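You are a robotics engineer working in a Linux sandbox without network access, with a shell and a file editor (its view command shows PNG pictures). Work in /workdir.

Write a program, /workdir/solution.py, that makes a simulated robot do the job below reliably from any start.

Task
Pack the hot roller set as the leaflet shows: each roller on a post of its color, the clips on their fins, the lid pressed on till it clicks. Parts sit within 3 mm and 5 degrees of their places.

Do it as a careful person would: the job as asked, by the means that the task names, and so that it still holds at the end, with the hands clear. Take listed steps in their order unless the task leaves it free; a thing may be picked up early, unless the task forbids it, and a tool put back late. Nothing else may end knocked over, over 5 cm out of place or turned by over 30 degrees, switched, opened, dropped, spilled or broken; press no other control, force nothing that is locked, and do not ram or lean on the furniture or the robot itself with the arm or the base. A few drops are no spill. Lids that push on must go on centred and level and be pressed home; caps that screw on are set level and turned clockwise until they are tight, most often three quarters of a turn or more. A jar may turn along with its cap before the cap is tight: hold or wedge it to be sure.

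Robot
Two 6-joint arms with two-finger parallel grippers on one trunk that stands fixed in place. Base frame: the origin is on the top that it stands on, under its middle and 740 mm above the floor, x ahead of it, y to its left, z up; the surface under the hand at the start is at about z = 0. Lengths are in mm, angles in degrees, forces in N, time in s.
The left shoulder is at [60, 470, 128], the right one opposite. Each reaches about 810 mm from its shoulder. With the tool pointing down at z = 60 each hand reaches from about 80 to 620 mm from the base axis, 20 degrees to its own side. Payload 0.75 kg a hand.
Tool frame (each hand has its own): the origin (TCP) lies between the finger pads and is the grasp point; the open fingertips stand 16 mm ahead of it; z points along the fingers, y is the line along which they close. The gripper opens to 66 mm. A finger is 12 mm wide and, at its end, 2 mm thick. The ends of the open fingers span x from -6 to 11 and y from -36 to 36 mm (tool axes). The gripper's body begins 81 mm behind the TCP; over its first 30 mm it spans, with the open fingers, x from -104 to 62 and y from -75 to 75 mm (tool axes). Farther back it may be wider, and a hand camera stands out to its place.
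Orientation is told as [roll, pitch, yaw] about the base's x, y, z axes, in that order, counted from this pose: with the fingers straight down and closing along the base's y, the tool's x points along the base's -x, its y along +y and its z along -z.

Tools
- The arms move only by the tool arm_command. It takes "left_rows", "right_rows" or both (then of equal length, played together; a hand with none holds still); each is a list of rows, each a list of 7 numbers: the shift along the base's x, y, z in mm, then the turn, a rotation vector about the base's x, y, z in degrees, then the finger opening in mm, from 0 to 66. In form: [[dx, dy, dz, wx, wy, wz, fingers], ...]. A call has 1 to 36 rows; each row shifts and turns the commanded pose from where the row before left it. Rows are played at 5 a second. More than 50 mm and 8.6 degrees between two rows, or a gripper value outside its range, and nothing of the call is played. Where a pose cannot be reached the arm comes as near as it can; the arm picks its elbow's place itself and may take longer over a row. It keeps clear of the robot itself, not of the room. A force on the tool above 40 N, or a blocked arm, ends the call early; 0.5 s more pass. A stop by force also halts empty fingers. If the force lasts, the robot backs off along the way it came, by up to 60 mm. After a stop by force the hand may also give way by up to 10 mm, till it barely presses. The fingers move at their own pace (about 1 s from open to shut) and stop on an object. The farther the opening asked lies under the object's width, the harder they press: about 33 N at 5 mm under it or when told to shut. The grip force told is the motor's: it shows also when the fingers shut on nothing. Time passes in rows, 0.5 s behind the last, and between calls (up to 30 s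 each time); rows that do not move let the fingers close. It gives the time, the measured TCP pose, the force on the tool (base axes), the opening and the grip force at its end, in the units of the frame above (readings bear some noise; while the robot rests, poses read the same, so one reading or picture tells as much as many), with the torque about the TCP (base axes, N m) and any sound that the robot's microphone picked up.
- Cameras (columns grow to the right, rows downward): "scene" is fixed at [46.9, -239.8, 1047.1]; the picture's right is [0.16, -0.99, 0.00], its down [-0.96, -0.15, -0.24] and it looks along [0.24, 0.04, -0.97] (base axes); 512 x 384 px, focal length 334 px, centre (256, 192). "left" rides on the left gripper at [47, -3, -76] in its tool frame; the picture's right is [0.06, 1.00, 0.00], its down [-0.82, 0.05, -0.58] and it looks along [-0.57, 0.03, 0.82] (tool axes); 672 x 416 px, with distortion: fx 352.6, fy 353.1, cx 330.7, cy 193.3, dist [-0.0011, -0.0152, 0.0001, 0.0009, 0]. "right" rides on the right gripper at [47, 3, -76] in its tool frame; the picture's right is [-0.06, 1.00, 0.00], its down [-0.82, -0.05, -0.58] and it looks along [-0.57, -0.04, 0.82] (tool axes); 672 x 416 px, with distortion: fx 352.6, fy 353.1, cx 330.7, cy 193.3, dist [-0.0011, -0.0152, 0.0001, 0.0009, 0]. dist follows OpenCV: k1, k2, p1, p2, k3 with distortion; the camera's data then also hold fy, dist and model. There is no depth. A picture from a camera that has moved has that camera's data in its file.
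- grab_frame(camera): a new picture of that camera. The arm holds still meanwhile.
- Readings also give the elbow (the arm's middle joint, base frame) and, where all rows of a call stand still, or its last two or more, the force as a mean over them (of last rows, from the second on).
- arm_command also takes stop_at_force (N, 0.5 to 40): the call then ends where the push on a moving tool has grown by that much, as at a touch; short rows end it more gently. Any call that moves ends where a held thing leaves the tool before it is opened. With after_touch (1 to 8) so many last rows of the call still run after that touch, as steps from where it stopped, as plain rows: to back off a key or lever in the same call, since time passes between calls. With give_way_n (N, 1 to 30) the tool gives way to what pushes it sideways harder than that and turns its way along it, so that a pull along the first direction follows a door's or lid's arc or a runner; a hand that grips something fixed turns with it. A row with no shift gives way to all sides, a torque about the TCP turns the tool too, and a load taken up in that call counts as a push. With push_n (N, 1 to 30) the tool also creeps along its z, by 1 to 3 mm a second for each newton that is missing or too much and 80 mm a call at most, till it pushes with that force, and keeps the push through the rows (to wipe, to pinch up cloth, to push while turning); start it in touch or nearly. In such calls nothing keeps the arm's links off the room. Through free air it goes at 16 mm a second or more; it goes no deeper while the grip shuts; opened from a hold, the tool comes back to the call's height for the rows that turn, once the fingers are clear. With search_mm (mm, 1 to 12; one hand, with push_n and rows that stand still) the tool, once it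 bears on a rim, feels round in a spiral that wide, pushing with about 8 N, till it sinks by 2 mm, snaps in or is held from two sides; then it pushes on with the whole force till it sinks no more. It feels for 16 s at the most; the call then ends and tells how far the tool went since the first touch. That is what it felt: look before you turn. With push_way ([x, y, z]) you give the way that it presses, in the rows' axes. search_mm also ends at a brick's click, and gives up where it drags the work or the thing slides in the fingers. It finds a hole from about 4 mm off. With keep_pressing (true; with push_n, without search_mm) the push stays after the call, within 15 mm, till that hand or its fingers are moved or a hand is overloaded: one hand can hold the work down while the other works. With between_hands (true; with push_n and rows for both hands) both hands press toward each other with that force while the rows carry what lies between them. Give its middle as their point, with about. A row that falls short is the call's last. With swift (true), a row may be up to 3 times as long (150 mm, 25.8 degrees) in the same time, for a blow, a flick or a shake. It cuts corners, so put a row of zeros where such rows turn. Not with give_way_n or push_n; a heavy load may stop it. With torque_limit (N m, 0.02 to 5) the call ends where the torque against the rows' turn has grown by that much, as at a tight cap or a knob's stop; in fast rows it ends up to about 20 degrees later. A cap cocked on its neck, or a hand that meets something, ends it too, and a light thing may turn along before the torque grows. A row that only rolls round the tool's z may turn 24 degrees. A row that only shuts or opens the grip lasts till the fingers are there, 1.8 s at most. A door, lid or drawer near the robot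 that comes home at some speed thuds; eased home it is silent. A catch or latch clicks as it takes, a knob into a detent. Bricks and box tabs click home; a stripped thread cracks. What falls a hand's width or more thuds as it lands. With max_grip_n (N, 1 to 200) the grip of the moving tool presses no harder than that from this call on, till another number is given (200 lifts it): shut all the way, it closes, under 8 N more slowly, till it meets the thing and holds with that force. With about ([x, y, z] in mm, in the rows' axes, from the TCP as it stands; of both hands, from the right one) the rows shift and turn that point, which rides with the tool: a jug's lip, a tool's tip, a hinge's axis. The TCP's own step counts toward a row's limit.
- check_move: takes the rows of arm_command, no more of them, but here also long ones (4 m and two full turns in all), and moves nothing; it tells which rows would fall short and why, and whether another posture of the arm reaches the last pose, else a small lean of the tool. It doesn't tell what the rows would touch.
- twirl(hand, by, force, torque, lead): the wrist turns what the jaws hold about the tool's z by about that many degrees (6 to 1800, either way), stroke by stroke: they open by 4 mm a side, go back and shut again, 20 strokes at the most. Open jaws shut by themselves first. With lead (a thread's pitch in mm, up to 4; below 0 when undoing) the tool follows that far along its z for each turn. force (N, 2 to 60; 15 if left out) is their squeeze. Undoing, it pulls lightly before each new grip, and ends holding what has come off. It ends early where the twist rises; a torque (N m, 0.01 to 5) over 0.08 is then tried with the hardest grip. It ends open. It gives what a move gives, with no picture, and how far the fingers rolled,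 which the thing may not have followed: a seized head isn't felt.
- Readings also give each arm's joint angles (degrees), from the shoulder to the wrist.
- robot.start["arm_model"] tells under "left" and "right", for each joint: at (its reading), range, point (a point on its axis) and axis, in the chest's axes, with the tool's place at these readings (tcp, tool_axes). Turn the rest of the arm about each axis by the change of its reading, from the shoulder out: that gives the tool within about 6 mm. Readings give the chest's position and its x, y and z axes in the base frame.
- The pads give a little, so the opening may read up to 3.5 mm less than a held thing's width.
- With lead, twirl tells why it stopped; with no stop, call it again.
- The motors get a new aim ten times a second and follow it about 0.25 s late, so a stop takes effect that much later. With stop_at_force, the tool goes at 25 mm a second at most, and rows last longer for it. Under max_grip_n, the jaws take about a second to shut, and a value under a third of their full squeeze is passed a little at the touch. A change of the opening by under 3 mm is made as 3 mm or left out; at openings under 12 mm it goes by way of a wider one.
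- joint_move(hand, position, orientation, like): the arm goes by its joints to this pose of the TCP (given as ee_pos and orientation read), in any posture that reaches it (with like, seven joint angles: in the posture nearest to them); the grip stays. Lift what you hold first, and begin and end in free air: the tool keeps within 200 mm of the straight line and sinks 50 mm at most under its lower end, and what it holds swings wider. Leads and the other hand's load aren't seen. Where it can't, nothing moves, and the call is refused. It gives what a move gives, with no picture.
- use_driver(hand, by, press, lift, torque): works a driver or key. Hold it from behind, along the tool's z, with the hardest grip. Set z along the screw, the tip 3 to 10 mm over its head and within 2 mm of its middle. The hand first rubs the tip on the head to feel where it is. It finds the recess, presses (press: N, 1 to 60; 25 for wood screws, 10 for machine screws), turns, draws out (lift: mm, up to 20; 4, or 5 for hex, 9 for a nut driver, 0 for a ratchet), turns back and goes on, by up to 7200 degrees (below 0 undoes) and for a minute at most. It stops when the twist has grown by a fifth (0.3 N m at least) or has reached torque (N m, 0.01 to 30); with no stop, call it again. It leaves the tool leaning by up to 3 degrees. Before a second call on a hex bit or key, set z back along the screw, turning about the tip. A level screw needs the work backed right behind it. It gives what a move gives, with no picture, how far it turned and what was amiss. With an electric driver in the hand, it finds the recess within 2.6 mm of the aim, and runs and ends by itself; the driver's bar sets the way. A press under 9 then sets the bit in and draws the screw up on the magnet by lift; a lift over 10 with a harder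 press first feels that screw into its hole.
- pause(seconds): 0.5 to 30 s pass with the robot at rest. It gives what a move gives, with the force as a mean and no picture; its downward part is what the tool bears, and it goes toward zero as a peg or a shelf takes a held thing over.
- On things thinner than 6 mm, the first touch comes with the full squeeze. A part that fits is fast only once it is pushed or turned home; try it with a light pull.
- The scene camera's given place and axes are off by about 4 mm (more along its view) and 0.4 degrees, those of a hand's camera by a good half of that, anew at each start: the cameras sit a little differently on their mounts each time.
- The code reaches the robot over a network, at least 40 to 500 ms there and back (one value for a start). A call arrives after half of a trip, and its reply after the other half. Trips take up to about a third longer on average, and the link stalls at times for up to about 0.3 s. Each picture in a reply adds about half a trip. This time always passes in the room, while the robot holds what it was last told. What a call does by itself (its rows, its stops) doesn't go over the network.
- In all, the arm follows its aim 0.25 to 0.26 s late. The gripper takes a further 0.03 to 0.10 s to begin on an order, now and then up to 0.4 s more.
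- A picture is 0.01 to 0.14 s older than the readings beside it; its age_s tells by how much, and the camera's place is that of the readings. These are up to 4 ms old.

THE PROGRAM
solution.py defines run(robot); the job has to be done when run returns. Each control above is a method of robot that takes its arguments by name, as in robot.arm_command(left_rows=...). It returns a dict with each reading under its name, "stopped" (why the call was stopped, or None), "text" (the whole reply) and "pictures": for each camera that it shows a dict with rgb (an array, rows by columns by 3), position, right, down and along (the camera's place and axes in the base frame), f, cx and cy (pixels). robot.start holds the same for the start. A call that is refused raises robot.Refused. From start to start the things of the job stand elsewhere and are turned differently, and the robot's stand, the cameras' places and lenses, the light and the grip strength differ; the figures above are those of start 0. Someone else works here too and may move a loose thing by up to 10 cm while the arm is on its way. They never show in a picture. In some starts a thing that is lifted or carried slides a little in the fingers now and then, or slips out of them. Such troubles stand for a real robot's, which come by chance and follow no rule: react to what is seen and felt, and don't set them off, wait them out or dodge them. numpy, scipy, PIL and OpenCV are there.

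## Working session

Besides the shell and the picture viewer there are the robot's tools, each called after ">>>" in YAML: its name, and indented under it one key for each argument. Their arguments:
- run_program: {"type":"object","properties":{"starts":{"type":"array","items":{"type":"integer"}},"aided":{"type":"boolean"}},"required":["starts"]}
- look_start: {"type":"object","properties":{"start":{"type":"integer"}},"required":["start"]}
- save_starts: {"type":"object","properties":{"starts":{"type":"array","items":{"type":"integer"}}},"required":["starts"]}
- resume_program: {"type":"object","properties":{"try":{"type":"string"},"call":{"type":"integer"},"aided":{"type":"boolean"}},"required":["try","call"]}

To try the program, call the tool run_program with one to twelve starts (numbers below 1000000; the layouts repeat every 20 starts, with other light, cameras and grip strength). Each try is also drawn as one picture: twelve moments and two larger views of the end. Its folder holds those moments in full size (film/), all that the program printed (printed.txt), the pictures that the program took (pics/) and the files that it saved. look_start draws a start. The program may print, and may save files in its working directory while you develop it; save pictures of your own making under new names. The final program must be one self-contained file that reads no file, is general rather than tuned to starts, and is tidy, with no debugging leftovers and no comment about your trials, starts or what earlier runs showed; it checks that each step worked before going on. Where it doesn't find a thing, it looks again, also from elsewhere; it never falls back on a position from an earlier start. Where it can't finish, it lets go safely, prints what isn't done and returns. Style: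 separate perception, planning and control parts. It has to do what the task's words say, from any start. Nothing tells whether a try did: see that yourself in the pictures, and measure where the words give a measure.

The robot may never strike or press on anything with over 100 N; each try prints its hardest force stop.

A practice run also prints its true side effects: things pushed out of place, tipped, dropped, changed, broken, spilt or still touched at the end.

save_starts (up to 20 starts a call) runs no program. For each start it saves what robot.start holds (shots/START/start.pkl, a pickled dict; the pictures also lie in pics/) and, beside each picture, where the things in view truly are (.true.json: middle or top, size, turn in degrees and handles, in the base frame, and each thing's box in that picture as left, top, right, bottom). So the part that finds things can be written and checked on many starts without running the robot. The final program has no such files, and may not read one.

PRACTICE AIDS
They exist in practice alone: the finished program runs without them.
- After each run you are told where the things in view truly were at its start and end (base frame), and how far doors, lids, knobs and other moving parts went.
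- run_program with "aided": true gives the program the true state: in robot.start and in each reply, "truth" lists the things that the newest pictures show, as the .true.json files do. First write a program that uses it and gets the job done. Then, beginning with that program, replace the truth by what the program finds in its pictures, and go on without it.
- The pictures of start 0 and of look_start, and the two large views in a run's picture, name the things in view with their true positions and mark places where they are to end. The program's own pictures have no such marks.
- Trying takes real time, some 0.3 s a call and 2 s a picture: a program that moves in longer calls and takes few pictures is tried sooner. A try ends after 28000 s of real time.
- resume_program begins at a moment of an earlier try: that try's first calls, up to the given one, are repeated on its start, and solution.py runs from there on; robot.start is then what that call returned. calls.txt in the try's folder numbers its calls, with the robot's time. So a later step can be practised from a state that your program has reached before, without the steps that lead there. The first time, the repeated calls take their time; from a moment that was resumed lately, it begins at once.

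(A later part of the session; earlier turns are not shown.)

```bash
cd /workdir && cat build.sh && wc -l src/*.py && cat src/10_geometry.py src/20_models.py
```

```text
#!/bin/sh
# build.sh [extra files]: development build;  build.sh final: the final program
cd /workdir
if [ "$1" = final ]; then cat src/[1-6]*.py > solution.py; else cat src/[1-6]*.py hook.py "$@" > solution.py; fi
python3 -c "import solution" && wc -l solution.py
  170 src/10_geometry.py
  236 src/20_models.py
  489 src/30_perception.py
  122 src/35_scene.py
  247 src/40_planning.py
  135 src/50_control.py
  332 src/60_job.py
 1731 total
"""Pack the hot roller set: rollers on their posts, clips on their fins, lid on top.

The file has five parts: geometry, models, perception, planning and control; the job at its end
puts them together. Lengths are in mm and angles in degrees; a pose is a 4 x 4 matrix.
"""
from copy import copy
from dataclasses import dataclass
from functools import lru_cache, partial
from itertools import chain, product

import cv2
import numpy as np
from scipy.optimize import least_squares
from scipy.spatial import ConvexHull
from scipy.spatial.transform import Rotation

# ==================================================================================================
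# Geometry
# ==================================================================================================

UP = np.array([0.0, 0.0, 1.0])
POINTING_DOWN = np.diag([-1.0, 1.0, -1.0])


def turn(vector):
    """The rotation matrix of a rotation vector."""
    return cv2.Rodrigues(np.radians(np.asarray(vector, float)))[0]


def turn_of(matrix):
    """The rotation vector of a rotation matrix."""
    return Rotation.from_matrix(matrix[:3, :3]).as_rotvec(degrees=True)


def about_x(angle):
    return turn([angle, 0, 0])


def about_y(angle):
    return turn([0, angle, 0])


def about_z(angle):
    return turn([0, 0, angle])


def pose(rotation=np.eye(3), place=(0, 0, 0)):
    matrix = np.eye(4)
    matrix[:3, :3], matrix[:3, 3] = rotation, place
    return matrix


def inverse(frame):
    return pose(frame[:3, :3].T, -frame[:3, :3].T @ frame[:3, 3])


def apply(frame, points):
    return np.asarray(points, float) @ frame[:3, :3].T + frame[:3, 3]


def shifted(frame, shift):
    return pose(frame[:3, :3], frame[:3, 3] + shift)


def raised(frame, height):
    return shifted(frame, height * UP)


def nudged(frame, step, pivot):
    """The frame turned about the pivot by step[:3] and shifted by step[3:]."""
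    rotation = turn(step[:3])
    return pose(rotation, pivot + step[3:] - rotation @ pivot) @ frame


def levelled(frame, height):
    """The frame set upright at this height."""
    return pose(about_z(heading(frame[:3, 0])), [*frame[:2, 3], height])


def between(first, last, share):
    """The pose that lies this share of the straight way from the first to the last."""
    rotation = turn(share * turn_of(last[:3, :3] @ first[:3, :3].T)) @ first[:3, :3]
    return pose(rotation, first[:3, 3] + share * (last[:3, 3] - first[:3, 3]))


def length(vector):
    return float(np.linalg.norm(vector))


def unit(vector):
    return np.asarray(vector, float) / length(vector)


def wrap(angle):
    return (angle + 180) % 360 - 180


def heading(vector):
    return float(np.degrees(np.arctan2(vector[1], vector[0])))


def angle_between(first, second):
    return float(np.degrees(np.arccos(np.clip(unit(first) @ unit(second), -1, 1))))


def turn_onto(first, second):
    """The shortest rotation that takes the first direction to the second."""
    axis = np.cross(first, second)
    return turn(unit(axis) * angle_between(first, second)) if length(axis) > 1e-9 else np.eye(3)


def tool_axes(bearing, lean):
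    """A hand that points down, leaning by so much toward the bearing, its camera behind it."""
    return about_z(bearing) @ about_y(-lean) @ POINTING_DOWN


def circle(radius, x=0.0, y=0.0, corners=32):
    angles = np.linspace(0, 2 * np.pi, corners, endpoint=False)
    return np.column_stack([x + radius * np.cos(angles), y + radius * np.sin(angles)])


def rectangle(size_x, size_y, x=0.0, y=0.0, rounding=0.0):
    signs = np.array([[1, 1], [-1, 1], [-1, -1], [1, -1]])
    middles = [x, y] + signs * [size_x / 2 - rounding, size_y / 2 - rounding]
    if not rounding:
        return middles
    ring = circle(rounding, corners=16)
    return np.vstack([middle + ring[np.arange(4 * k, 4 * k + 5) % 16] for k, middle in enumerate(middles)])


def prism(outline, *heights):
    return np.vstack([np.column_stack([outline, np.full(len(outline), z)]) for z in heights])


class Solid:
    """A convex piece of a thing, and the name of its look."""

    def __init__(self, look, *points):
        self.look, self.points = look, np.vstack(points).astype(float)
        hull = ConvexHull(self.points)
        self.planes, self.triangles = np.unique(hull.equations.round(5), axis=0), self.points[hull.simplices]
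        self.middle = (self.points.min(0) + self.points.max(0)) / 2
        self.radius = np.linalg.norm(self.points - self.middle, axis=1).max()

    def depths(self, origin, rays):
        """How far each ray runs before it enters the solid."""
        depth = np.full(len(rays), np.inf)
        offset = self.middle - origin
        near = np.flatnonzero(offset @ offset - (rays @ offset) ** 2 < self.radius ** 2)
        if len(near):
            slope = rays[near] @ self.planes[:, :3].T + 1e-12
            crossing = -(self.planes[:, :3] @ origin + self.planes[:, 3]) / slope
            enter = np.where(slope < 0, crossing, -np.inf).max(1)
            leave = np.where(slope > 0, crossing, np.inf).min(1)
            depth[near] = np.where((0 < enter) & (enter < leave), enter, np.inf)
        return depth

    def skin(self, spacing):
        """Points all over its surface."""
        points = [self.points]
        for triangle in self.triangles:
            count = int(np.linalg.norm(triangle - np.roll(triangle, 1, 0), axis=1).max() / spacing) + 1
            first, second = np.triu_indices(count + 1)
            points.append(np.column_stack([first, second - first, count - second]) / count @ triangle)
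        points = np.vstack(points)
        return points[np.unique((points / spacing).round(), axis=0, return_index=True)[1]]

    def distances(self, points):
        """A lower bound on each point's distance from the solid; negative inside it."""
        return (points @ self.planes[:, :3].T + self.planes[:, 3]).max(1)


# ==================================================================================================
# Models: the parts of the set, and the robot
# ==================================================================================================

BOARD_TOP = 9.4
BOARD_SIZE = (320.0, 780.0)
DECK_HEIGHT = 42.0                    # above the case's foot; the case's frame lies on the deck
LEDGE_DEPTH = 7.5                     # the lid's rim rests so far under the deck
POST_HEIGHT = 45.0
FIN_HEIGHT = 17.0
BLOCK_HEIGHT = 7.3                    # of the blocks at the ends of the fins
ROLLER_HEIGHT = 64.5
LID_HEIGHT = 102.0
ROLLER_RADIUS = {"teal": 17.3, "purple": 14.3, "pink": 11.3}
POST_RADIUS = {"teal": 7.1, "purple": 5.5, "pink": 3.9}
POST_ROWS = {"teal": 45.0, "purple": -5.7, "pink": -50.2}
POST_COLUMNS = (70.3, 27.8, -14.7)
FIN_LINE = -70.2
FIN_PITCH = 48.5


@dataclass
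class Hold:
    """Where the pads go on a shape, the line along which they close, and how much it is disliked."""
    point: tuple
    across: np.ndarray
    width: float
    cost: float = 0.0


@dataclass(eq=False)
class Shape:
    """What one kind of thing is made of. Its frame lies at its foot, with z up."""
    name: str
    colour: str
    solids: list
    holds: list = ()                  # the ways to take it
    rests: list = ()                  # the ways it can lie, upright first, each with the turn that repeats it

    def __post_init__(self):
        points = np.vstack([solid.points for solid in self.solids])
        self.points = points[ConvexHull(points).vertices]
        self.middle = (points.min(0) + points.max(0)) / 2
        self.radius = np.linalg.norm(self.points - self.middle, axis=1).max()
        self.skin = np.vstack([solid.skin(max(4.0, solid.radius / 15)) for solid in self.solids])


@dataclass(eq=False)
class Thing:
    shape: Shape
    pose: np.ndarray

    @property
    def middle(self):
        return apply(self.pose, self.shape.middle)

    @property
    def tilt(self):
        return angle_between(self.pose[:3, 2], UP)

    @property
    def corners(self):
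        return apply(self.pose, self.shape.points)

    @property
    def lowest(self):
        return self.corners[:, 2].min()

    @property
    def highest(self):
        return self.corners[:, 2].max()


def resting(shape, rotation, place):
    """The shape turned so, its middle above the place and its lowest point level with it."""
    thing = Thing(shape, pose(rotation))
    return Thing(shape, pose(rotation, place - np.r_[thing.middle[:2], thing.lowest]))


def case_shape():
    solids = [Solid("dark", prism(rectangle(165, 215, rounding=12.7), -DECK_HEIGHT, -LEDGE_DEPTH)),
              Solid("white", prism(rectangle(155, 205, rounding=11.3), -LEDGE_DEPTH, 0))]
    for colour, x in POST_ROWS.items():
        for y in POST_COLUMNS:
            solids.append(Solid(colour, prism(circle(ROLLER_RADIUS[colour] + 1.6, x, y), 0, 0.2)))
            solids.append(Solid("steel", prism(circle(POST_RADIUS[colour], x, y, 16), 0, POST_HEIGHT - 4),
                                prism(circle(POST_RADIUS[colour] - 1.5, x, y, 16), POST_HEIGHT)))
    for k in (-1, 0, 1):
        solids.append(Solid("dark", prism(rectangle(37.3, 5.1, k * FIN_PITCH, FIN_LINE), 0, FIN_HEIGHT)))
    for k in (-1.5, -0.5, 0.5, 1.5):
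        solids.append(Solid("dark", prism(rectangle(6.5, 21.5, k * FIN_PITCH, FIN_LINE), 0, BLOCK_HEIGHT)))
    return Shape("case", "white", solids)


def roller_shape(colour):
    radius, top = ROLLER_RADIUS[colour], ROLLER_HEIGHT

    def disc(size, *heights):
        return prism(circle(size, corners=24), *heights)

    solids = [Solid("white", disc(radius, 0, 3.5)), Solid(colour, disc(radius - 1.4, 3.5, top - 6.6)),
              Solid("white", disc(radius, top - 6.6, top - 1.6), disc(radius - 2, top - 0.3)),
              Solid(colour, disc(0.584 * radius, top - 0.3, top))]
    holds = [Hold((0, 0, ROLLER_HEIGHT - 11), about_z(yaw)[:, 1], 2 * radius) for yaw in range(0, 360, 15)]
    holds += [Hold((0, 0, z), np.array([0, side, 0]), 2 * radius, 6) for z in (32, 12) for side in (-1, 1)]
    return Shape(f"{colour} roller", colour, solids, holds, [(np.eye(3), 1), (about_y(90), 360), (about_x(180), 1)])


def clip_shape():
    """Its slot runs along x."""
    leg = [(4.2, 0), (9.1, 0), (11.2, 10.2), (9, 20), (4.2, 20)]
    wing = [(2.2, 23), (5.5, 23), (10.8, 37.2), (8.1, 37.7)]
    solids = [Solid("orange", prism(rectangle(38, 18), 20, 23))]
    for section, half in ((leg, 19), (wing, 10.8)):
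        solids += [Solid("orange", [(x, side * y, z) for y, z in section for x in (-half, half)]) for side in (-1, 1)]
    holds = []
    for side in (-1, 1):
        holds += [Hold((0, 0, z), np.array([0, side, 0]), 22, cost) for z, cost in ((31, 0), (15, 0.5))]
        holds += [Hold((0, 0, z), np.array([side, 0, 0]), 38, cost) for z, cost in ((25, 0), (15, 0.5))]
    return Shape("clip", "orange", solids, holds,
                 [(np.eye(3), 180), (about_x(90), 360), (about_y(90), 360), (about_x(180), 180)])


def lid_handle(foot):
    return Solid("dark", prism(rectangle(15.4, 67.7, rounding=2), foot, LID_HEIGHT - 2),
                 prism(rectangle(12.4, 64.7, rounding=2), LID_HEIGHT))


def lid_shape():
    """Its long sides run along y, as the case's do."""
    shell = Solid("lilac", prism(rectangle(163.5, 212.5, rounding=11.5), 0),
                  prism(rectangle(161.5, 210.5, rounding=11.5), 80.7), prism(rectangle(157.5, 206.5, rounding=9.5), 83))
    return Shape("lid", "lilac", [shell, lid_handle(83)],
                 [Hold((0, 0, LID_HEIGHT - 3), np.array([side, 0, 0]), 15) for side in (-1, 1)], [(np.eye(3), 180)])


def held_lid_shape():
    """The lid as the hand that holds it sees it: its handle and, through its clear top, its mouth."""
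    return Shape("lid", "clear", [Solid("clear", prism(rectangle(160.6, 210.5, rounding=9), 0, 0.2)), lid_handle(85.2)])


@lru_cache(maxsize=None)
def fingers_shape(opening):
    """The two fingers, in the tool's frame."""
    layers = [(16.5, -1.5, 10.5, 2), (0, -6, 14, 8), (-45, -24, 28, 26), (-56, -26, 31, 29), (-72, -22, 24, 29)]
    return Shape("fingers", "dark", [Solid("dark", [(x, side * (opening / 2 + y), z) for z, back, front, thick in layers
                                                    for x in (back, front) for y in (0, thick)]) for side in (-1, 1)])


@lru_cache(maxsize=None)
def hand_shape(opening):
    """The fingers, the rail, the housings and the camera, in the tool's frame."""
    body = [Solid("dark", prism(rectangle(size_x, size_y, x), near, far)) for size_x, size_y, x, near, far in
            ((52, 154, 0, -70, -100), (66, 64, 0, -100, -200), (76, 60, -67, -81, -135), (34, 44, 52, -70, -92))]
    return Shape("hand", "dark", fingers_shape(opening).solids + body)


def bench_shape():
    """The board, and the room behind it that the leaflet may take up. Its frame lies under the case."""
    leaflet = Solid("ground", prism(rectangle(200, 580, 279), 0), prism(rectangle(105, 580, 326), 270))
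    return Shape("bench", "ground", [Solid("ground", prism(rectangle(*BOARD_SIZE), 0, BOARD_TOP)), leaflet])


CASE, CLIP, LID, HELD_LID, BENCH = case_shape(), clip_shape(), lid_shape(), held_lid_shape(), bench_shape()
ROLLERS = {colour: roller_shape(colour) for colour in ROLLER_RADIUS}
PARTS = [*ROLLERS.values(), CLIP]
ARM_BASE = Shape("base", "dark", [Solid("dark", prism(circle(radius, corners=16), 0, top))
                                  for radius, top in ((106, 12), (72, 84), (56, 170))])


@dataclass(eq=False)
class Slot:
    """A place in the case, and what goes there."""
    name: str
    shape: Shape
    place: tuple
    entry: float                      # how far above its place that thing meets its post, fin or edge
    force: float                      # the push that seats it


SLOTS = [Slot(f"{colour} roller {k + 1}", ROLLERS[colour], (x, y, 0), POST_HEIGHT, 10)
         for colour, x in POST_ROWS.items() for k, y in enumerate(POST_COLUMNS)]
SLOTS += [Slot(f"clip {k + 1}", CLIP, (x * FIN_PITCH, FIN_LINE, 0), FIN_HEIGHT, 14) for k, x in enumerate((0, 1, -1))]
LID_SLOT = Slot("lid", LID, (0, 0, -LEDGE_DEPTH), LEDGE_DEPTH, 24)

FULL_OPENING = 66.0
PAD = np.array([3.0, 0.0, 5.0])       # the middle of the finger pads, in the tool's frame
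CAMERA = np.array([47.0, 0.0, -76.0])
SIGHT = unit([-0.38, 0.0, 0.92])      # the camera's line of sight just clear of the fingertips
CLOSE_SIGHT = unit([-0.3, 0.0, 0.95])  # and the one nearest to the tool's axis that is still well in the picture


class Kinematics:
    """One arm's chain. The joints are waist, shoulder, elbow, forearm roll, wrist pitch and roll."""

    LOW = np.array([-170, -85, 22, -150, 10, -165])
    HIGH = np.array([170, 78, 156, 150, 120, 165])

    def __init__(self, model, chest):
        shoulder, elbow, wrist = (np.array(model["point"][k]) for k in (1, 3, 5))
        self.shoulder = shoulder + chest
        self.upper_arm, self.forearm = length(elbow - shoulder), length(wrist - elbow)
        self.hand = length(model["tcp"] - wrist)

    def forward(self, joints):
        axes = about_z(joints[0]) @ about_y(joints[1])
        place = self.shoulder + self.upper_arm * axes[:, 2]
        axes = axes @ about_y(joints[2])
        place = place + self.forearm * axes[:, 2]
        axes = axes @ about_z(joints[3]) @ about_y(joints[4]) @ about_z(joints[5])
        return pose(axes, place + self.hand * axes[:, 2])

    def joints(self, tools):
        """The joints, elbow up, for one pose of the tool or many; out of reach, the arm is stretched."""
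        x, y, z, place = np.moveaxis(tools[..., :3, :], -1, 0)
        way, first, second = place - self.hand * z - self.shoulder, self.upper_arm, self.forearm
        elbow = np.arccos(np.clip(((way ** 2).sum(-1) - first ** 2 - second ** 2) / (2 * first * second), -1, 1))
        shoulder = (np.arctan2(np.hypot(way[..., 0], way[..., 1]), way[..., 2])
                    - np.arctan2(second * np.sin(elbow), first + second * np.cos(elbow)))
        waist, pitch = np.arctan2(way[..., 1], way[..., 0]), shoulder + elbow
        side = np.stack([-np.sin(waist), np.cos(waist), np.zeros_like(waist)], -1)
        fore = np.stack([np.sin(pitch) * np.cos(waist), np.sin(pitch) * np.sin(waist), np.cos(pitch)], -1)
        roll = np.arctan2((z * side).sum(-1), (z * np.cross(side, fore)).sum(-1))
        bend = np.arccos(np.clip((z * fore).sum(-1), -1, 1))
        twist = np.arctan2((y * fore).sum(-1), -(x * fore).sum(-1))
        return np.degrees(np.stack([waist, shoulder, elbow, roll, bend, twist], -1))

    def strain(self, tools):
        """How awkward each pose is for the arm; infinite where it is out of reach."""
        joints = self.joints(tools)
        _, _, elbow, roll, bend, twist = np.moveaxis(joints, -1, 0)
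        cost = ((np.maximum(45 - elbow, 0) / 14) ** 2 + (np.maximum(elbow - 135, 0) / 20) ** 2 + (roll / 35) ** 2
                + (np.maximum(30 - bend, 0) / 15) ** 2 + (twist / 80) ** 2)
        return np.where(((self.LOW < joints) & (joints < self.HIGH)).all(-1), cost, np.inf)
```

```bash
cd /workdir && cat src/30_perception.py
```

```text
# ==================================================================================================
# Perception
# ==================================================================================================

PALETTE = {"teal": (40, 135, 120), "purple": (105, 62, 140), "pink": (205, 95, 125),
           "orange": (160, 80, 25), "white": (215, 205, 195), "dark": (55, 52, 50),
           "steel": (160, 150, 140), "lilac": (135, 112, 108), "clear": (160, 135, 115), "ground": (185, 160, 125)}
LOOKS = list(PALETTE)
HUES = {"teal": (165, 26, 0.14), "purple": (54, 26, 0.17), "pink": (-5, 21, 0.27), "orange": (-60, 16, 0.58)}


def contrast(inside, outside):
    """The mix of red, green and blue that falls from one look to the other, and little at a shadow."""
    first, second = np.array(PALETTE[inside], float), np.array(PALETTE[outside], float)
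    pair = {inside, outside}
    if inside == outside or pair in ({"steel", "white"}, {"steel", "ground"}):
        return np.zeros(3)
    if inside == "clear":
        return unit([0.25, 0.75, -0.8])
    if "dark" in pair or pair == {"lilac", "white"}:
        return unit(first - second)
    if inside in HUES and outside not in HUES:
        return unit(first - unit(second) * (first @ unit(second)))
    if outside in HUES and inside not in HUES:
        return unit(unit(first) * (second @ unit(first)) - second)
    return unit(unit(first) - unit(second))


CONTRASTS = np.array([[contrast(inside, outside) for outside in LOOKS] for inside in LOOKS])


class View:
    """A picture, the pose of its camera, and which of its pixels the robot hides."""

    def __init__(self, picture, balance=(1, 1, 1)):
        self.rgb = cv2.GaussianBlur(picture["rgb"] * np.array(balance, np.float32), (0, 0), 0.8)
        self.size = np.array(self.rgb.shape[1::-1])
        self.matrix = np.array([[picture["f"], 0, picture["cx"]],
                                [0, picture.get("fy", picture["f"]), picture["cy"]], [0, 0, 1]])
        self.distortion = np.array(picture.get("dist", np.zeros(5)), float)
        axes = np.column_stack([picture["right"], picture["down"], picture["along"]])
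        self.camera = pose(Rotation.from_matrix(axes).as_matrix(), picture["position"])
        self.hidden = np.zeros(self.rgb.shape[:2], bool)
        self.colours = self.sort_colours()

    def sort_colours(self):
        logs = np.log(self.rgb / np.array(PALETTE["white"], np.float32) + 0.03)
        red, blue = logs[..., 0] - logs[..., 1], logs[..., 2] - (logs[..., 0] + logs[..., 1]) / 2
        hue, strength = np.degrees(np.arctan2(blue, red)), np.hypot(red, blue)
        lit = self.rgb.max(2) > 22
        return {name: lit & (abs(wrap(hue - middle)) < spread) & (strength > least)
                for name, (middle, spread, least) in HUES.items()}

    def unmasked(self):
        view = copy(self)
        view.hidden = np.zeros_like(self.hidden)
        return view

    @property
    def place(self):
        return self.camera[:3, 3]

    def ahead(self, points):
        return (points - self.place) @ self.camera[:3, 2]

    def project(self, points):
        seen = (np.asarray(points, float) - self.place) @ self.camera[:3, :3]
        depth = np.maximum(seen[..., 2], 1.0)
        x, y = np.clip(seen[..., 0] / depth, -20, 20), np.clip(seen[..., 1] / depth, -20, 20)
        k1, k2, p1, p2, k3 = self.distortion
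        square = np.minimum(x * x + y * y, 2.0)
        gain = 1 + square * (k1 + square * (k2 + square * k3))
        bent = np.stack([x * gain + 2 * p1 * x * y + p2 * (square + 2 * x * x),
                         y * gain + 2 * p2 * x * y + p1 * (square + 2 * y * y)], -1)
        return bent * np.diag(self.matrix)[:2] + self.matrix[:2, 2]

    def rays(self, pixels):
        flat = cv2.undistortPoints(np.array(pixels, float).reshape(-1, 1, 2), self.matrix, self.distortion)
        rays = np.column_stack([flat.reshape(-1, 2), np.ones(len(flat))]) @ self.camera[:3, :3].T
        return rays / np.linalg.norm(rays, axis=1, keepdims=True)

    def at_height(self, pixels, height):
        rays = self.rays(pixels)
        return self.place + rays * ((height - self.place[2]) / np.minimum(rays[:, 2], -1e-3))[:, None]

    def shows(self, pixels, border=4):
        """Which of these pixels lie in the picture and are not hidden by the robot."""
        inside = ((pixels > border) & (pixels < self.size - 1 - border)).all(-1)
        columns, rows = np.moveaxis(np.clip(pixels, 0, self.size - 1).astype(int), -1, 0)
        return inside & ~self.hidden[rows, columns]

    def sample(self, image, pixels):
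        pixels = pixels.astype(np.float32)
        return cv2.remap(image.astype(np.float32, copy=False), pixels[..., 0], pixels[..., 1], cv2.INTER_LINEAR)


def trace(view, pixels, things):
    """The solid that each pixel shows (None for the ground), and how far away it is."""
    rays = view.rays(pixels)
    nearest, met = np.full(len(rays), np.inf), np.full(len(rays), None)
    for thing in things:
        origin, local = apply(inverse(thing.pose), view.place), rays @ thing.pose[:3, :3]
        for solid in thing.shape.solids:
            depth = solid.depths(origin, local)
            nearer = depth < nearest
            nearest[nearer], met[nearer] = depth[nearer], solid
    return met, nearest


def outline(view, thing, spacing=3.0):
    """Points along the outlines of the thing's solids, their outward normals, and their solids."""
    points, normals, solids = [np.zeros((0, 3))], [np.zeros((0, 2))], []
    for solid in thing.shape.solids:
        corners = apply(thing.pose, solid.points)
        if view.ahead(corners).max() < 15:
            continue
        pixels = view.project(corners)
        first = cv2.convexHull(pixels.astype(np.float32), returnPoints=False).ravel()
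        second = np.roll(first, -1)
        sides = pixels[second] - pixels[first]
        lengths = np.linalg.norm(sides, axis=1) + 1e-9
        ends = np.r_[0, np.cumsum(lengths)]
        along = np.arange(spacing / 2, ends[-1], max(spacing, ends[-1] / 600))
        side = np.searchsorted(ends, along) - 1
        share = ((along - ends[side]) / lengths[side])[:, None]
        depths = view.ahead(corners)[:, None]
        near, far = (1 - share) / depths[first[side]], share / depths[second[side]]
        valid = (np.minimum(depths[first[side]], depths[second[side]]) > 15).ravel()
        points.append(((near * corners[first[side]] + far * corners[second[side]]) / (near + far))[valid])
        normals.append((sides[side, ::-1] * [1, -1] / lengths[side, None])[valid])
        solids += [solid] * int(valid.sum())
    return np.vstack(points), np.vstack(normals), np.array(solids, object)


def find_edges(view, things, others, reach):
    """Seek the things' outlines in the picture, up to reach pixels from where they should be.

    Gives the outline points that ought to show, their normals, and how far out each edge was
    found (nan where there is none).
    """
    points, normals, solids = (np.concatenate(part) for part in zip(*(outline(view, t) for t in things)))
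    pixels = view.project(points)
    keep = view.shows(pixels)
    points, normals, solids, pixels = points[keep], normals[keep], solids[keep], pixels[keep]
    if not keep.any():
        return points, normals, np.zeros(0)
    inner, inner_depth = trace(view, pixels - 0.7 * normals, things + others)
    outer, outer_depth = trace(view, pixels + 1.5 * normals, things + others)
    depth = np.linalg.norm(points - view.place, axis=1)
    mix = CONTRASTS[[LOOKS.index(solid.look) for solid in solids],
                    [LOOKS.index(solid.look if solid else "ground") for solid in outer]]
    keep = (inner == solids) & (inner_depth > depth - 40) & (outer_depth > depth - 6) & mix.any(1)
    points, normals, pixels, mix = points[keep], normals[keep], pixels[keep], mix[keep]
    if not keep.any():
        return points, normals, np.zeros(0)
    steps = np.arange(-reach - 1, reach + 1.01, 0.5)
    profile = np.einsum("nsc,nc->ns", view.sample(view.rgb, pixels[:, None] + steps[:, None] * normals[:, None]), mix)
    fall, steps = profile[:, :-2] - profile[:, 2:], steps[1:-1]
    best = (fall * np.exp(-0.5 * (steps / reach) ** 2))[:, 1:-1].argmax(1) + 1
    before, peak, after = (fall[np.arange(len(best)), best + k] for k in (-1, 0, 1))
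    offsets = steps[best] + np.clip(0.25 * (before - after) / np.minimum(before - 2 * peak + after, -1e-6), -0.5, 0.5)
    found = (peak > 0.5 + 0.01 * abs(profile).max(1)) & (best > 1) & (best < len(steps) - 2)
    return points, normals, np.where(found, offsets, np.nan)


@dataclass
class Fit:
    motion: np.ndarray          # takes the things from where they were thought to be to where they are
    edges: int                  # how many outline points lie on an edge
    expected: int               # how many ought to
    information: np.ndarray     # of a small turn about the first thing's middle, and a shift

    @property
    def share(self):
        return self.edges / max(self.expected, 1)


def fit_outlines(views, things, others, spread, axes=np.eye(3), reaches=(8, 6, 4, 3, 2, 2)):
    """Move the things, as one body, till their outlines lie on the pictures' edges.

    spread tells how far they may be turned about and shifted along the axes.
    """
    pivot, step = things[0].middle, np.zeros(6)
    both = np.kron(np.eye(2), axes)
    prior = both @ np.diag(1 / np.array(spread, float) ** 2) @ both.T
    for reach in reaches:
        moved = [Thing(thing.shape, nudged(thing.pose, step, pivot)) for thing in things]
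        slopes, offsets = [], []
        for view in views:
            points, normals, found = find_edges(view, moved, others, reach)
            pixels, centre = view.project(points), moved[0].middle
            slopes.append(np.column_stack(
                [((view.project(apply(nudged(np.eye(4), small, centre), points)) - pixels) * normals).sum(1) / 0.01
                 for small in 0.01 * np.eye(6)]))
            offsets.append(found)
        slopes, offsets = np.vstack(slopes), np.concatenate(offsets)
        expected, slopes, offsets = len(offsets), slopes[~np.isnan(offsets)], offsets[~np.isnan(offsets)]
        change, scale = np.zeros(6), max(reach / 4, 0.6)
        for width in (2 * scale, scale, scale):
            weights = 0.5 / (1 + ((offsets - slopes @ change) / width) ** 2) / max(scale, 1)
            information = slopes.T @ (slopes * weights[:, None])
            change = np.linalg.solve(information + prior, slopes.T @ (weights * offsets) - prior @ step)
        step = step + change
    edges = int((abs(offsets - slopes @ change) < 1.2).sum())
    return Fit(nudged(np.eye(4), step, pivot), edges, expected, information)


def search_case(view):
    """The case's pose by its pattern of coloured discs, and how much of the pattern was seen."""
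    cell, half = 2.5, 44
    xs, ys = np.arange(40, 640, cell), np.arange(-450, 450, cell)
    deck = BOARD_TOP + DECK_HEIGHT
    pixels = view.project(np.stack([*np.meshgrid(xs, ys, indexing="ij"), np.full((len(xs), len(ys)), deck)], -1))
    maps = np.dstack([view.sample(view.colours[colour] & ~view.hidden, pixels) for colour in POST_ROWS])
    best = (0.0, None)
    for yaw in range(0, 360, 4):
        pattern = np.zeros((2 * half + 1, 2 * half + 1, 3), np.float32)
        cv2.circle(pattern, (half, half), half, (-0.5, -0.5, -0.5), -1)
        for k, (colour, x) in enumerate(POST_ROWS.items()):
            radius = (ROLLER_RADIUS[colour] + 1.7) / cell
            for y in POST_COLUMNS:
                row, column, _ = about_z(yaw) @ [x, y - POST_COLUMNS[1], 0] / cell + half
                cv2.circle(pattern, (round(column), round(row)), round(radius),
                           tuple(np.where(np.arange(3) == k, (16 / cell / radius) ** 2, -0.5)), -1)
        _, score, _, (column, row) = cv2.minMaxLoc(cv2.matchTemplate(maps, pattern, cv2.TM_CCORR))
        if score > best[0]:
            middle = pose(about_z(yaw), [xs[row + half], ys[column + half], deck])
            best = (score, middle @ pose(place=[0, -POST_COLUMNS[1], 0]))
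    return best[1], best[0] / (9 * np.pi * (16 / cell) ** 2)


def white_balance(view, case):
    """The gains that give the case's deck its proper white."""
    deck = ~grown(~paint(view, [case], "white") | view.hidden, 4)
    gains = np.array(PALETTE["white"]) / np.median(view.rgb[deck], axis=0)
    return gains / gains.mean()


def search_lid(view, in_bounds):
    """The poses that the lid may have, by dark bars like its handle; the likeliest first."""
    cell, half = 2.5, 24
    xs, ys = np.arange(20, 660, cell), np.arange(-500, 720, cell)
    level = BOARD_TOP + LID_HEIGHT - 8
    pixels = view.project(np.stack([*np.meshgrid(xs, ys, indexing="ij"), np.full((len(xs), len(ys)), level)], -1))
    shown = view.shows(pixels)
    light = np.log(view.sample(view.rgb.mean(2), pixels) + 10)
    dark = np.where(shown, np.clip(np.median(light[shown]) - light, 0, 0.8), 0.3).astype(np.float32)
    scores, yaws = [], np.arange(0, 180, 6)
    for yaw in yaws:
        bar, rim = (cv2.fillConvexPoly(np.zeros((2 * half + 1, 2 * half + 1), np.float32), np.round(
            (rectangle(*size) @ about_z(yaw)[:2, :2].T / cell + half)[:, ::-1]).astype(np.int32), 1)
            for size in ((14, 68), (50, 108)))
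        scores.append(cv2.matchTemplate(dark, bar / bar.sum() - (rim - bar) / (rim - bar).sum(), cv2.TM_CCORR))
    best, which, poses = np.max(scores, 0), np.argmax(scores, 0), []
    for _ in range(4):
        _, score, _, (column, row) = cv2.minMaxLoc(best)
        place = np.array([xs[row + half], ys[column + half], BOARD_TOP])
        if score > 0.2 and in_bounds(place):
            poses.append(pose(about_z(yaws[which[row, column]]), place))
        cv2.circle(best, (column, row), half, 0, -1)
    return poses


def align_colours(view, things, reach=45):
    """The small turn of the things about the camera that lays their colours best on the picture's."""
    score = np.zeros((2 * reach + 1, 2 * reach + 1), np.float32)
    for colour in HUES:
        painted = paint(view, things, colour)
        if painted.any():
            seen = np.where(view.hidden, 0.3, view.colours[colour]).astype(np.float32)
            score += cv2.matchTemplate(np.pad(seen, reach, constant_values=0.3), painted.astype(np.float32),
                                       cv2.TM_CCORR)
    shift = np.array(cv2.minMaxLoc(cv2.GaussianBlur(score, (0, 0), 2))[3]) - reach
    pixel = np.clip(view.project(things[0].middle), 0, view.size)
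    rotation = turn_onto(*view.rays([pixel, pixel + shift]))
    return pose(rotation, view.place - rotation @ view.place)


def paint(view, things, look=None):
    """The pixels that show the things, or only those of their solids that have this look."""
    canvas = np.zeros(view.hidden.shape, np.uint8)
    for thing in sorted(things, key=lambda thing: (thing.shape is not CASE, -length(thing.middle - view.place))):
        level = apply(inverse(thing.pose), view.place)[2]
        for solid in sorted(thing.shape.solids, key=lambda solid: -abs(solid.points[:, 2] - level).min()):
            corners = apply(thing.pose, solid.points)
            if view.ahead(corners).max() > 15:
                hull = cv2.convexHull(np.round(view.project(corners) * 8).astype(np.int32))
                cv2.fillConvexPoly(canvas, hull, int(look in (None, solid.look)), shift=3)
    return canvas > 0


def grown(mask, by):
    return cv2.dilate(mask.astype(np.uint8), np.ones((2 * by + 1, 2 * by + 1), np.uint8)) > 0


def evidence(view, colour, known):
    """For each pixel: 1 where it has the colour, -1 where it has none, 0 where it cannot tell."""
    coloured = np.any(list(view.colours.values()), axis=0)
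    votes = np.where(view.colours[colour], 1, np.where(coloured, -0.3, -1)).astype(np.float32)
    in_front = [thing for thing in known if thing.shape is not CASE]
    votes[view.hidden | grown(paint(view, known, colour), 4) | paint(view, in_front, "white")] = 0
    return votes


def support(views, votes, thing):
    """The votes for the thing, the pixels that could vote, and about how many it covers in all."""
    total = np.zeros(3)
    for view, own in zip(views, votes):
        painted, corners = paint(view, [thing], thing.shape.colour), thing.corners
        if painted.any():
            pixels = view.project(corners).astype(np.float32)
            inside = max(paint(view, [thing]).sum(), 1) / cv2.contourArea(cv2.convexHull(pixels))
            total += own[painted].sum(), np.count_nonzero(own[painted]), painted.sum() / min(inside / 0.8, 1)
    return total


def lay_on_blob(view, votes, thing, reach):
    """The thing moved along the ground, by up to reach pixels, to where it gets most votes."""
    painted = paint(view, [thing], thing.shape.colour).astype(np.uint8)
    left, top, width, height = cv2.boundingRect(painted)
    if not width:
        return thing
    around = np.pad(votes, reach)[top:top + height + 2 * reach, left:left + width + 2 * reach]
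    score = cv2.matchTemplate(around, painted[top:top + height, left:left + width].astype(np.float32), cv2.TM_CCORR)
    shift = np.array(cv2.minMaxLoc(cv2.GaussianBlur(score, (0, 0), 1))[3]) - reach
    place = view.at_height([view.project(thing.middle) + shift], thing.middle[2])[0]
    return Thing(thing.shape, shifted(thing.pose, place - thing.middle))


def explain_blob(views, votes, k, pixel, shape, ground):
    """The way of lying that fits best with a blob of the k-th view, and how well it fits (up to 1)."""
    best, view = (-np.inf, 0.0, None), views[k]
    for rest, period in shape.rests:
        for yaw in range(0, period, 15):
            thing, floor = resting(shape, about_z(yaw) @ rest, np.zeros(3)), BOARD_TOP
            for _ in range(2):
                floor = ground(view.at_height([pixel], floor + thing.middle[2])[0])
            place = view.at_height([pixel], floor + thing.middle[2])[0]
            thing = Thing(shape, shifted(thing.pose, place - thing.middle))
            reach = int(0.7 * shape.radius * view.matrix[0, 0] / length(place - view.place))
            thing = lay_on_blob(view, votes[k], lay_on_blob(view, votes[k], thing, reach), reach // 3)
            score, voters, _ = support(views, votes, thing)
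            score -= 0.1 * voters * (thing.tilt > 45)
            if score > best[0]:
                best = (score, score / max(voters, 1), thing)
        if best[1] > 0.78:
            break
    return best[2], best[1]


def find_parts(views, shape, known, ground, in_bounds):
    """The parts of this shape that the views show besides the known things, each with its fit."""
    found, spent = [], [np.zeros_like(view.hidden) for view in views]
    for _ in range(8):
        votes = [evidence(view, shape.colour, known + [thing for thing, _ in found]) for view in views]
        blobs = []
        for k, view in enumerate(views):
            free = cv2.morphologyEx(((votes[k] > 0) & ~spent[k]).astype(np.uint8), cv2.MORPH_OPEN, np.ones((3, 3)))
            count, labels, stats, centres = cv2.connectedComponentsWithStats(free)
            for label in range(1, count):
                place = view.at_height([centres[label]], 35)[0]
                area = stats[label, 4] * (length(place - view.place) / view.matrix[0, 0]) ** 2
                if 70 < area < 9000 and stats[label, 4] > 25 and in_bounds(place):
                    blobs.append((stats[label, 4], k, centres[label], labels, label))
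        if not blobs:
            break
        _, k, pixel, labels, label = max(blobs, key=lambda blob: blob[0])
        thing, quality = explain_blob(views, votes, k, pixel, shape, ground)
        _, voters, whole = support(views, votes, thing)
        if quality > 0.4 and voters > 0.35 * whole:
            found.append((thing, quality))
        else:
            spent[k] |= labels == label
    return found


def slid(held, fingers, angle, ahead=0.0, along=0.0):
    """The held thing turned and shifted between the pads."""
    axes, pivot = fingers.pose[:3, :3], apply(fingers.pose, PAD)
    return Thing(held.shape, nudged(held.pose, np.r_[axes @ [0, angle, 0], axes @ [ahead, 0, along]], pivot))


def slide_to_colour(view, held, fingers, known):
    """The turn and shift between the pads with which the held thing best covers its colour."""
    votes = evidence(view, held.shape.colour, known)

    @lru_cache(maxsize=None)
    def score(slide):
        return votes[paint(view, [slid(held, fingers, *slide)], held.shape.colour)].sum() - 2 * length(slide) ** 2

    best = (0, 0, 0)
    for step in (6, 6, 6, 6, 3, 3, 3, 1.5, 1.5, 1.5):
        best = max(product(*((x, x - step, x + step) for x in best)), key=score)
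    return best


def fit_held(view, held, fingers, known):
    """The pose of the held thing as the hand's camera shows it, and the share of its outline that was found."""
    view, axes = view.unmasked(), fingers.pose[:3, :3]

    def fitted(start, others, spread=(0.5, 3, 1, 3, 1, 3)):
        fit = fit_outlines([view], [start], others + [fingers], spread, axes, (10, 8, 6, 4, 3, 2))
        return Thing(start.shape, fit.motion @ start.pose), fit

    if held.shape is LID:
        slides = product(range(-20, 21, 4), (-6, 0, 6), (-3, 0, 3, 6))
        tries = (fitted(slid(Thing(HELD_LID, held.pose), fingers, *slide), []) for slide in slides)
        thing, fit = fitted(max(tries, key=lambda each: each[1].edges)[0], [])
    else:
        stayed = fitted(held, known, (0.3, 0.2, 0.5, 1, 1, 1))
        moved = fitted(slid(held, fingers, *slide_to_colour(view, held, fingers, known)), known)
        thing, fit = moved if moved[1].edges > 1.15 * stayed[1].edges else stayed
    return thing.pose, fit.share


class Calibration:
    """Turns an arm's readings into its true pose: joint offsets, sag, and how the camera sits."""

    SPREAD = np.array([2.0] * 6 + [0.5] * 2 + [0.25] * 3 + [1.7] * 3)

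    def __init__(self, kinematics):
        self.kinematics, self.values = kinematics, np.zeros(len(self.SPREAD))

    def offsets(self, joints, values):
        upper, fore = np.sin(np.radians([joints[1], joints[1] + joints[2]]))
        return values[:6] + [0, values[6] * (upper + 0.45 * fore), values[7] * fore, 0, 0, 0]

    def true_pose(self, read):
        joints = self.kinematics.joints(read)
        return self.kinematics.forward(joints + self.offsets(joints, self.values))

    def read_pose(self, true):
        joints = self.kinematics.joints(true)
        return self.kinematics.forward(joints - self.offsets(joints - self.values[:6], self.values))

    def camera(self, joints, mount, values=None):
        values = self.values if values is None else values
        tool = self.kinematics.forward(joints + self.offsets(joints, values))
        return tool @ mount @ pose(turn(values[8:11]), values[11:])


@dataclass
class Sighting:
    """The case as one hand's camera saw it."""
    calibration: Calibration
    joints: np.ndarray
    mount: np.ndarray
    case: np.ndarray            # in the camera's frame
    weight: np.ndarray          # turns an error of that pose into standard deviations


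def sighting(calibration, joints, mount, view, case, fit):
    both = np.kron(np.eye(2), view.camera[:3, :3])
    covariance = np.linalg.inv(both.T @ fit.information @ both + 1e-4 * np.eye(6))
    covariance += np.diag([0.1, 0.1, 0.07, 0.25, 0.25, 0.4]) ** 2
    return Sighting(calibration, joints, mount, inverse(view.camera) @ case,
                    np.linalg.cholesky(np.linalg.inv(covariance)).T)


def calibrate(sightings, case):
    """Set the arms' calibrations so that all sightings agree. Gives the case's pose and each misfit."""
    arms = list({id(seen.calibration): seen.calibration for seen in sightings}.values())
    count = len(Calibration.SPREAD)

    def placed(x):
        return pose(about_z(x[0]), x[1:4])

    def errors(x):
        rows = []
        for seen in sightings:
            values = x[4 + count * arms.index(seen.calibration):][:count]
            local = inverse(seen.calibration.camera(seen.joints, seen.mount, values)) @ placed(x)
            shift = apply(local, CASE.middle) - apply(seen.case, CASE.middle)
            rows.append(seen.weight @ np.r_[turn_of(local[:3, :3] @ seen.case[:3, :3].T), shift])
        return np.array(rows)

    def residuals(x):
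        misfit = errors(x)
        misfit = misfit / (1 + (misfit ** 2).mean(1, keepdims=True) / 9) ** 0.25
        return np.r_[misfit.ravel(), x[4:] / np.tile(Calibration.SPREAD, len(arms)),
                     (x[3] - BOARD_TOP - DECK_HEIGHT) / 0.5]

    guess = np.concatenate([[heading(case[:3, 0])], case[:3, 3]] + [arm.values for arm in arms])
    x = least_squares(residuals, guess, max_nfev=30).x
    for k, arm in enumerate(arms):
        arm.values = x[4 + count * k:][:count]
    return placed(x), np.sqrt((errors(x) ** 2).mean(1))
```

```bash
cd /workdir && cat src/35_scene.py
```

```text
class Scene:
    """What is known of the things on the bench."""

    def __init__(self, shoulders, case):
        self.case, self.bench = Thing(CASE, case), Thing(BENCH, pose(place=[*case[:2, 3], 0]))
        self.bases = [Thing(ARM_BASE, pose(place=[*shoulder[:2], 0])) for shoulder in shoulders]
        self.loose, self.filled = [], []

    def seated(self, slot):
        return Thing(slot.shape, self.case.pose @ pose(place=slot.place))

    def packed(self, but=None):
        """The case and what is in it."""
        return [self.case] + [self.seated(slot) for slot in self.filled if slot is not but]

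    def things(self, but=None):
        return [thing for thing in self.packed() + self.loose + self.bases if thing is not but]

    def loose_of(self, shape):
        return [thing for thing in self.loose if thing.shape is shape]

    def ground(self, place):
        """The height of what lies under this place."""
        if CASE.solids[1].distances(apply(inverse(self.case.pose), [place]) * [1, 1, 0] - UP)[0] < 0:
            return self.case.pose[2, 3]
        return BOARD_TOP * (abs(place - self.bench.pose[:3, 3])[:2] < np.array(BOARD_SIZE) / 2).all()

    def in_bounds(self, place):
        x, y, _ = place - self.bench.pose[:3, 3]
        return -380 < x < (185 if abs(y) < 280 else 240) and abs(y) < 560

    def spots(self, xs, ys):
        places = [self.bench.pose[:3, 3] + [x, y, 0] for x in xs for y in ys]
        return [place + self.ground(place) * UP for place in places]

    def shared_spots(self):
        """Places in front of the case that both hands reach."""
        return self.spots((-130, -195), np.arange(-100, 101, 25) - self.bench.pose[1, 3])

    def spare_spots(self):
        return self.spots((-110, -50, 10, 70), range(-330, -150, 40))

    def lid_spots(self):
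        return self.spots((-50, 0, 40), (265, 285, -285))

    def update(self, views):
        """Note the loose parts that the views show, and forget those that are gone."""
        for shape in PARTS:
            old = self.loose_of(shape)
            rest = [thing for thing in self.loose if thing.shape is not shape]
            found = find_parts(views, shape, self.packed() + rest, self.ground, self.in_bounds)
            new = [thing for thing, _ in sorted(found, key=lambda each: -each[1])]
            votes = [evidence(view, shape.colour, self.packed() + rest + new) for view in views]
            for thing in old:
                score, voters, whole = support(views, votes, thing)
                replaced = any(length(thing.middle - other.middle) < 25 for other in new)
                if not replaced and not (voters > 0.4 * whole and score < -0.4 * voters):
                    new.append(thing)
            self.loose = rest + new

    def update_lid(self, views):
        """Note where the lid stands, or forget it if the views do not show it."""
        old = self.loose_of(LID)
        self.loose = [thing for thing in self.loose if thing.shape is not LID]
        for guess in [lid.pose for lid in old] + search_lid(views[0], self.in_bounds):
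            fit = fit_outlines(views, [Thing(LID, guess)], self.packed(), (0.3, 0.3, 6, 10, 10, 0.5),
                               reaches=(14, 10, 8, 6, 4, 3, 2))
            if fit.share > 0.6 and fit.edges > 130:
                self.loose.append(Thing(LID, fit.motion @ guess))
                break

    def refine(self, thing, views):
        """Fit a loose thing's pose to its outlines."""
        tilt = 8 if thing.shape is CLIP else 0.3
        fit = fit_outlines(views, [thing], self.things(but=thing), (tilt, tilt, 10, 5, 5, 1.5))
        thing.pose = fit.motion @ thing.pose

    def confirm(self, thing, view):
        """Whether a close view has the loose thing still in its place; its pose is put right by it."""
        fit = fit_outlines([view], [thing], self.things(but=thing), (0.3, 0.3, 2, 1.5, 1.5, 0.7),
                           reaches=(12, 8, 6, 4, 3, 2))
        thing.pose = fit.motion @ thing.pose
        return fit.share > 0.45 or fit.expected < 25

    def fit_case(self, view, guess, spread):
        moved = [Thing(thing.shape, guess @ inverse(self.case.pose) @ thing.pose) for thing in self.packed(but=LID_SLOT)]
        return fit_outlines([view], moved, [], spread, reaches=(12, 8, 6, 4, 3, 2, 2))

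    def locate_case(self, view):
        """Whether the view shows the case; the scene follows a case that has been moved."""
        def guesses():
            yield self.case.pose
            yield align_colours(view, self.packed(but=LID_SLOT)) @ self.case.pose
            yield search_case(view)[0]

        for guess in guesses():
            if guess is not None:
                guess = levelled(guess, BOARD_TOP + DECK_HEIGHT)
                fit = self.fit_case(view, guess, (0.1, 0.1, 1.5, 4, 4, 0.7))
                if fit.share > 0.55 and fit.edges > 130:
                    self.case.pose = fit.motion @ guess
                    return True
        return False

    def confirm_case(self, view):
        """Whether a close view has the case still in its place; its pose is put right by it."""
        fit = self.fit_case(view, self.case.pose, (0.05, 0.05, 0.3, 2, 2, 0.7))
        if fit.share > 0.45 and fit.edges > 40:
            self.case.pose = fit.motion @ self.case.pose
        return fit.share > 0.45 or fit.expected < 90

    def sits_right(self, slot, view):
        """Whether the view shows the slot's thing home in its place."""
        seat, others = self.seated(slot), self.packed(but=slot)
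        starts = [Thing(slot.shape, raised(seat.pose, height)) for height in (0, 4, 9)]
        fits = [(fit_outlines([view], [start], others, (0.5, 0.5, 1, 0.7, 0.7, 2), reaches=(5, 4, 3, 2, 2)), start)
                for start in starts]
        fit, start = max(fits, key=lambda each: each[0].edges)
        found = Thing(slot.shape, fit.motion @ start.pose)
        return fit.share > 0.45 and fit.edges > 15 and length(found.middle - seat.middle) < 2.8 and found.tilt < 4.5
```

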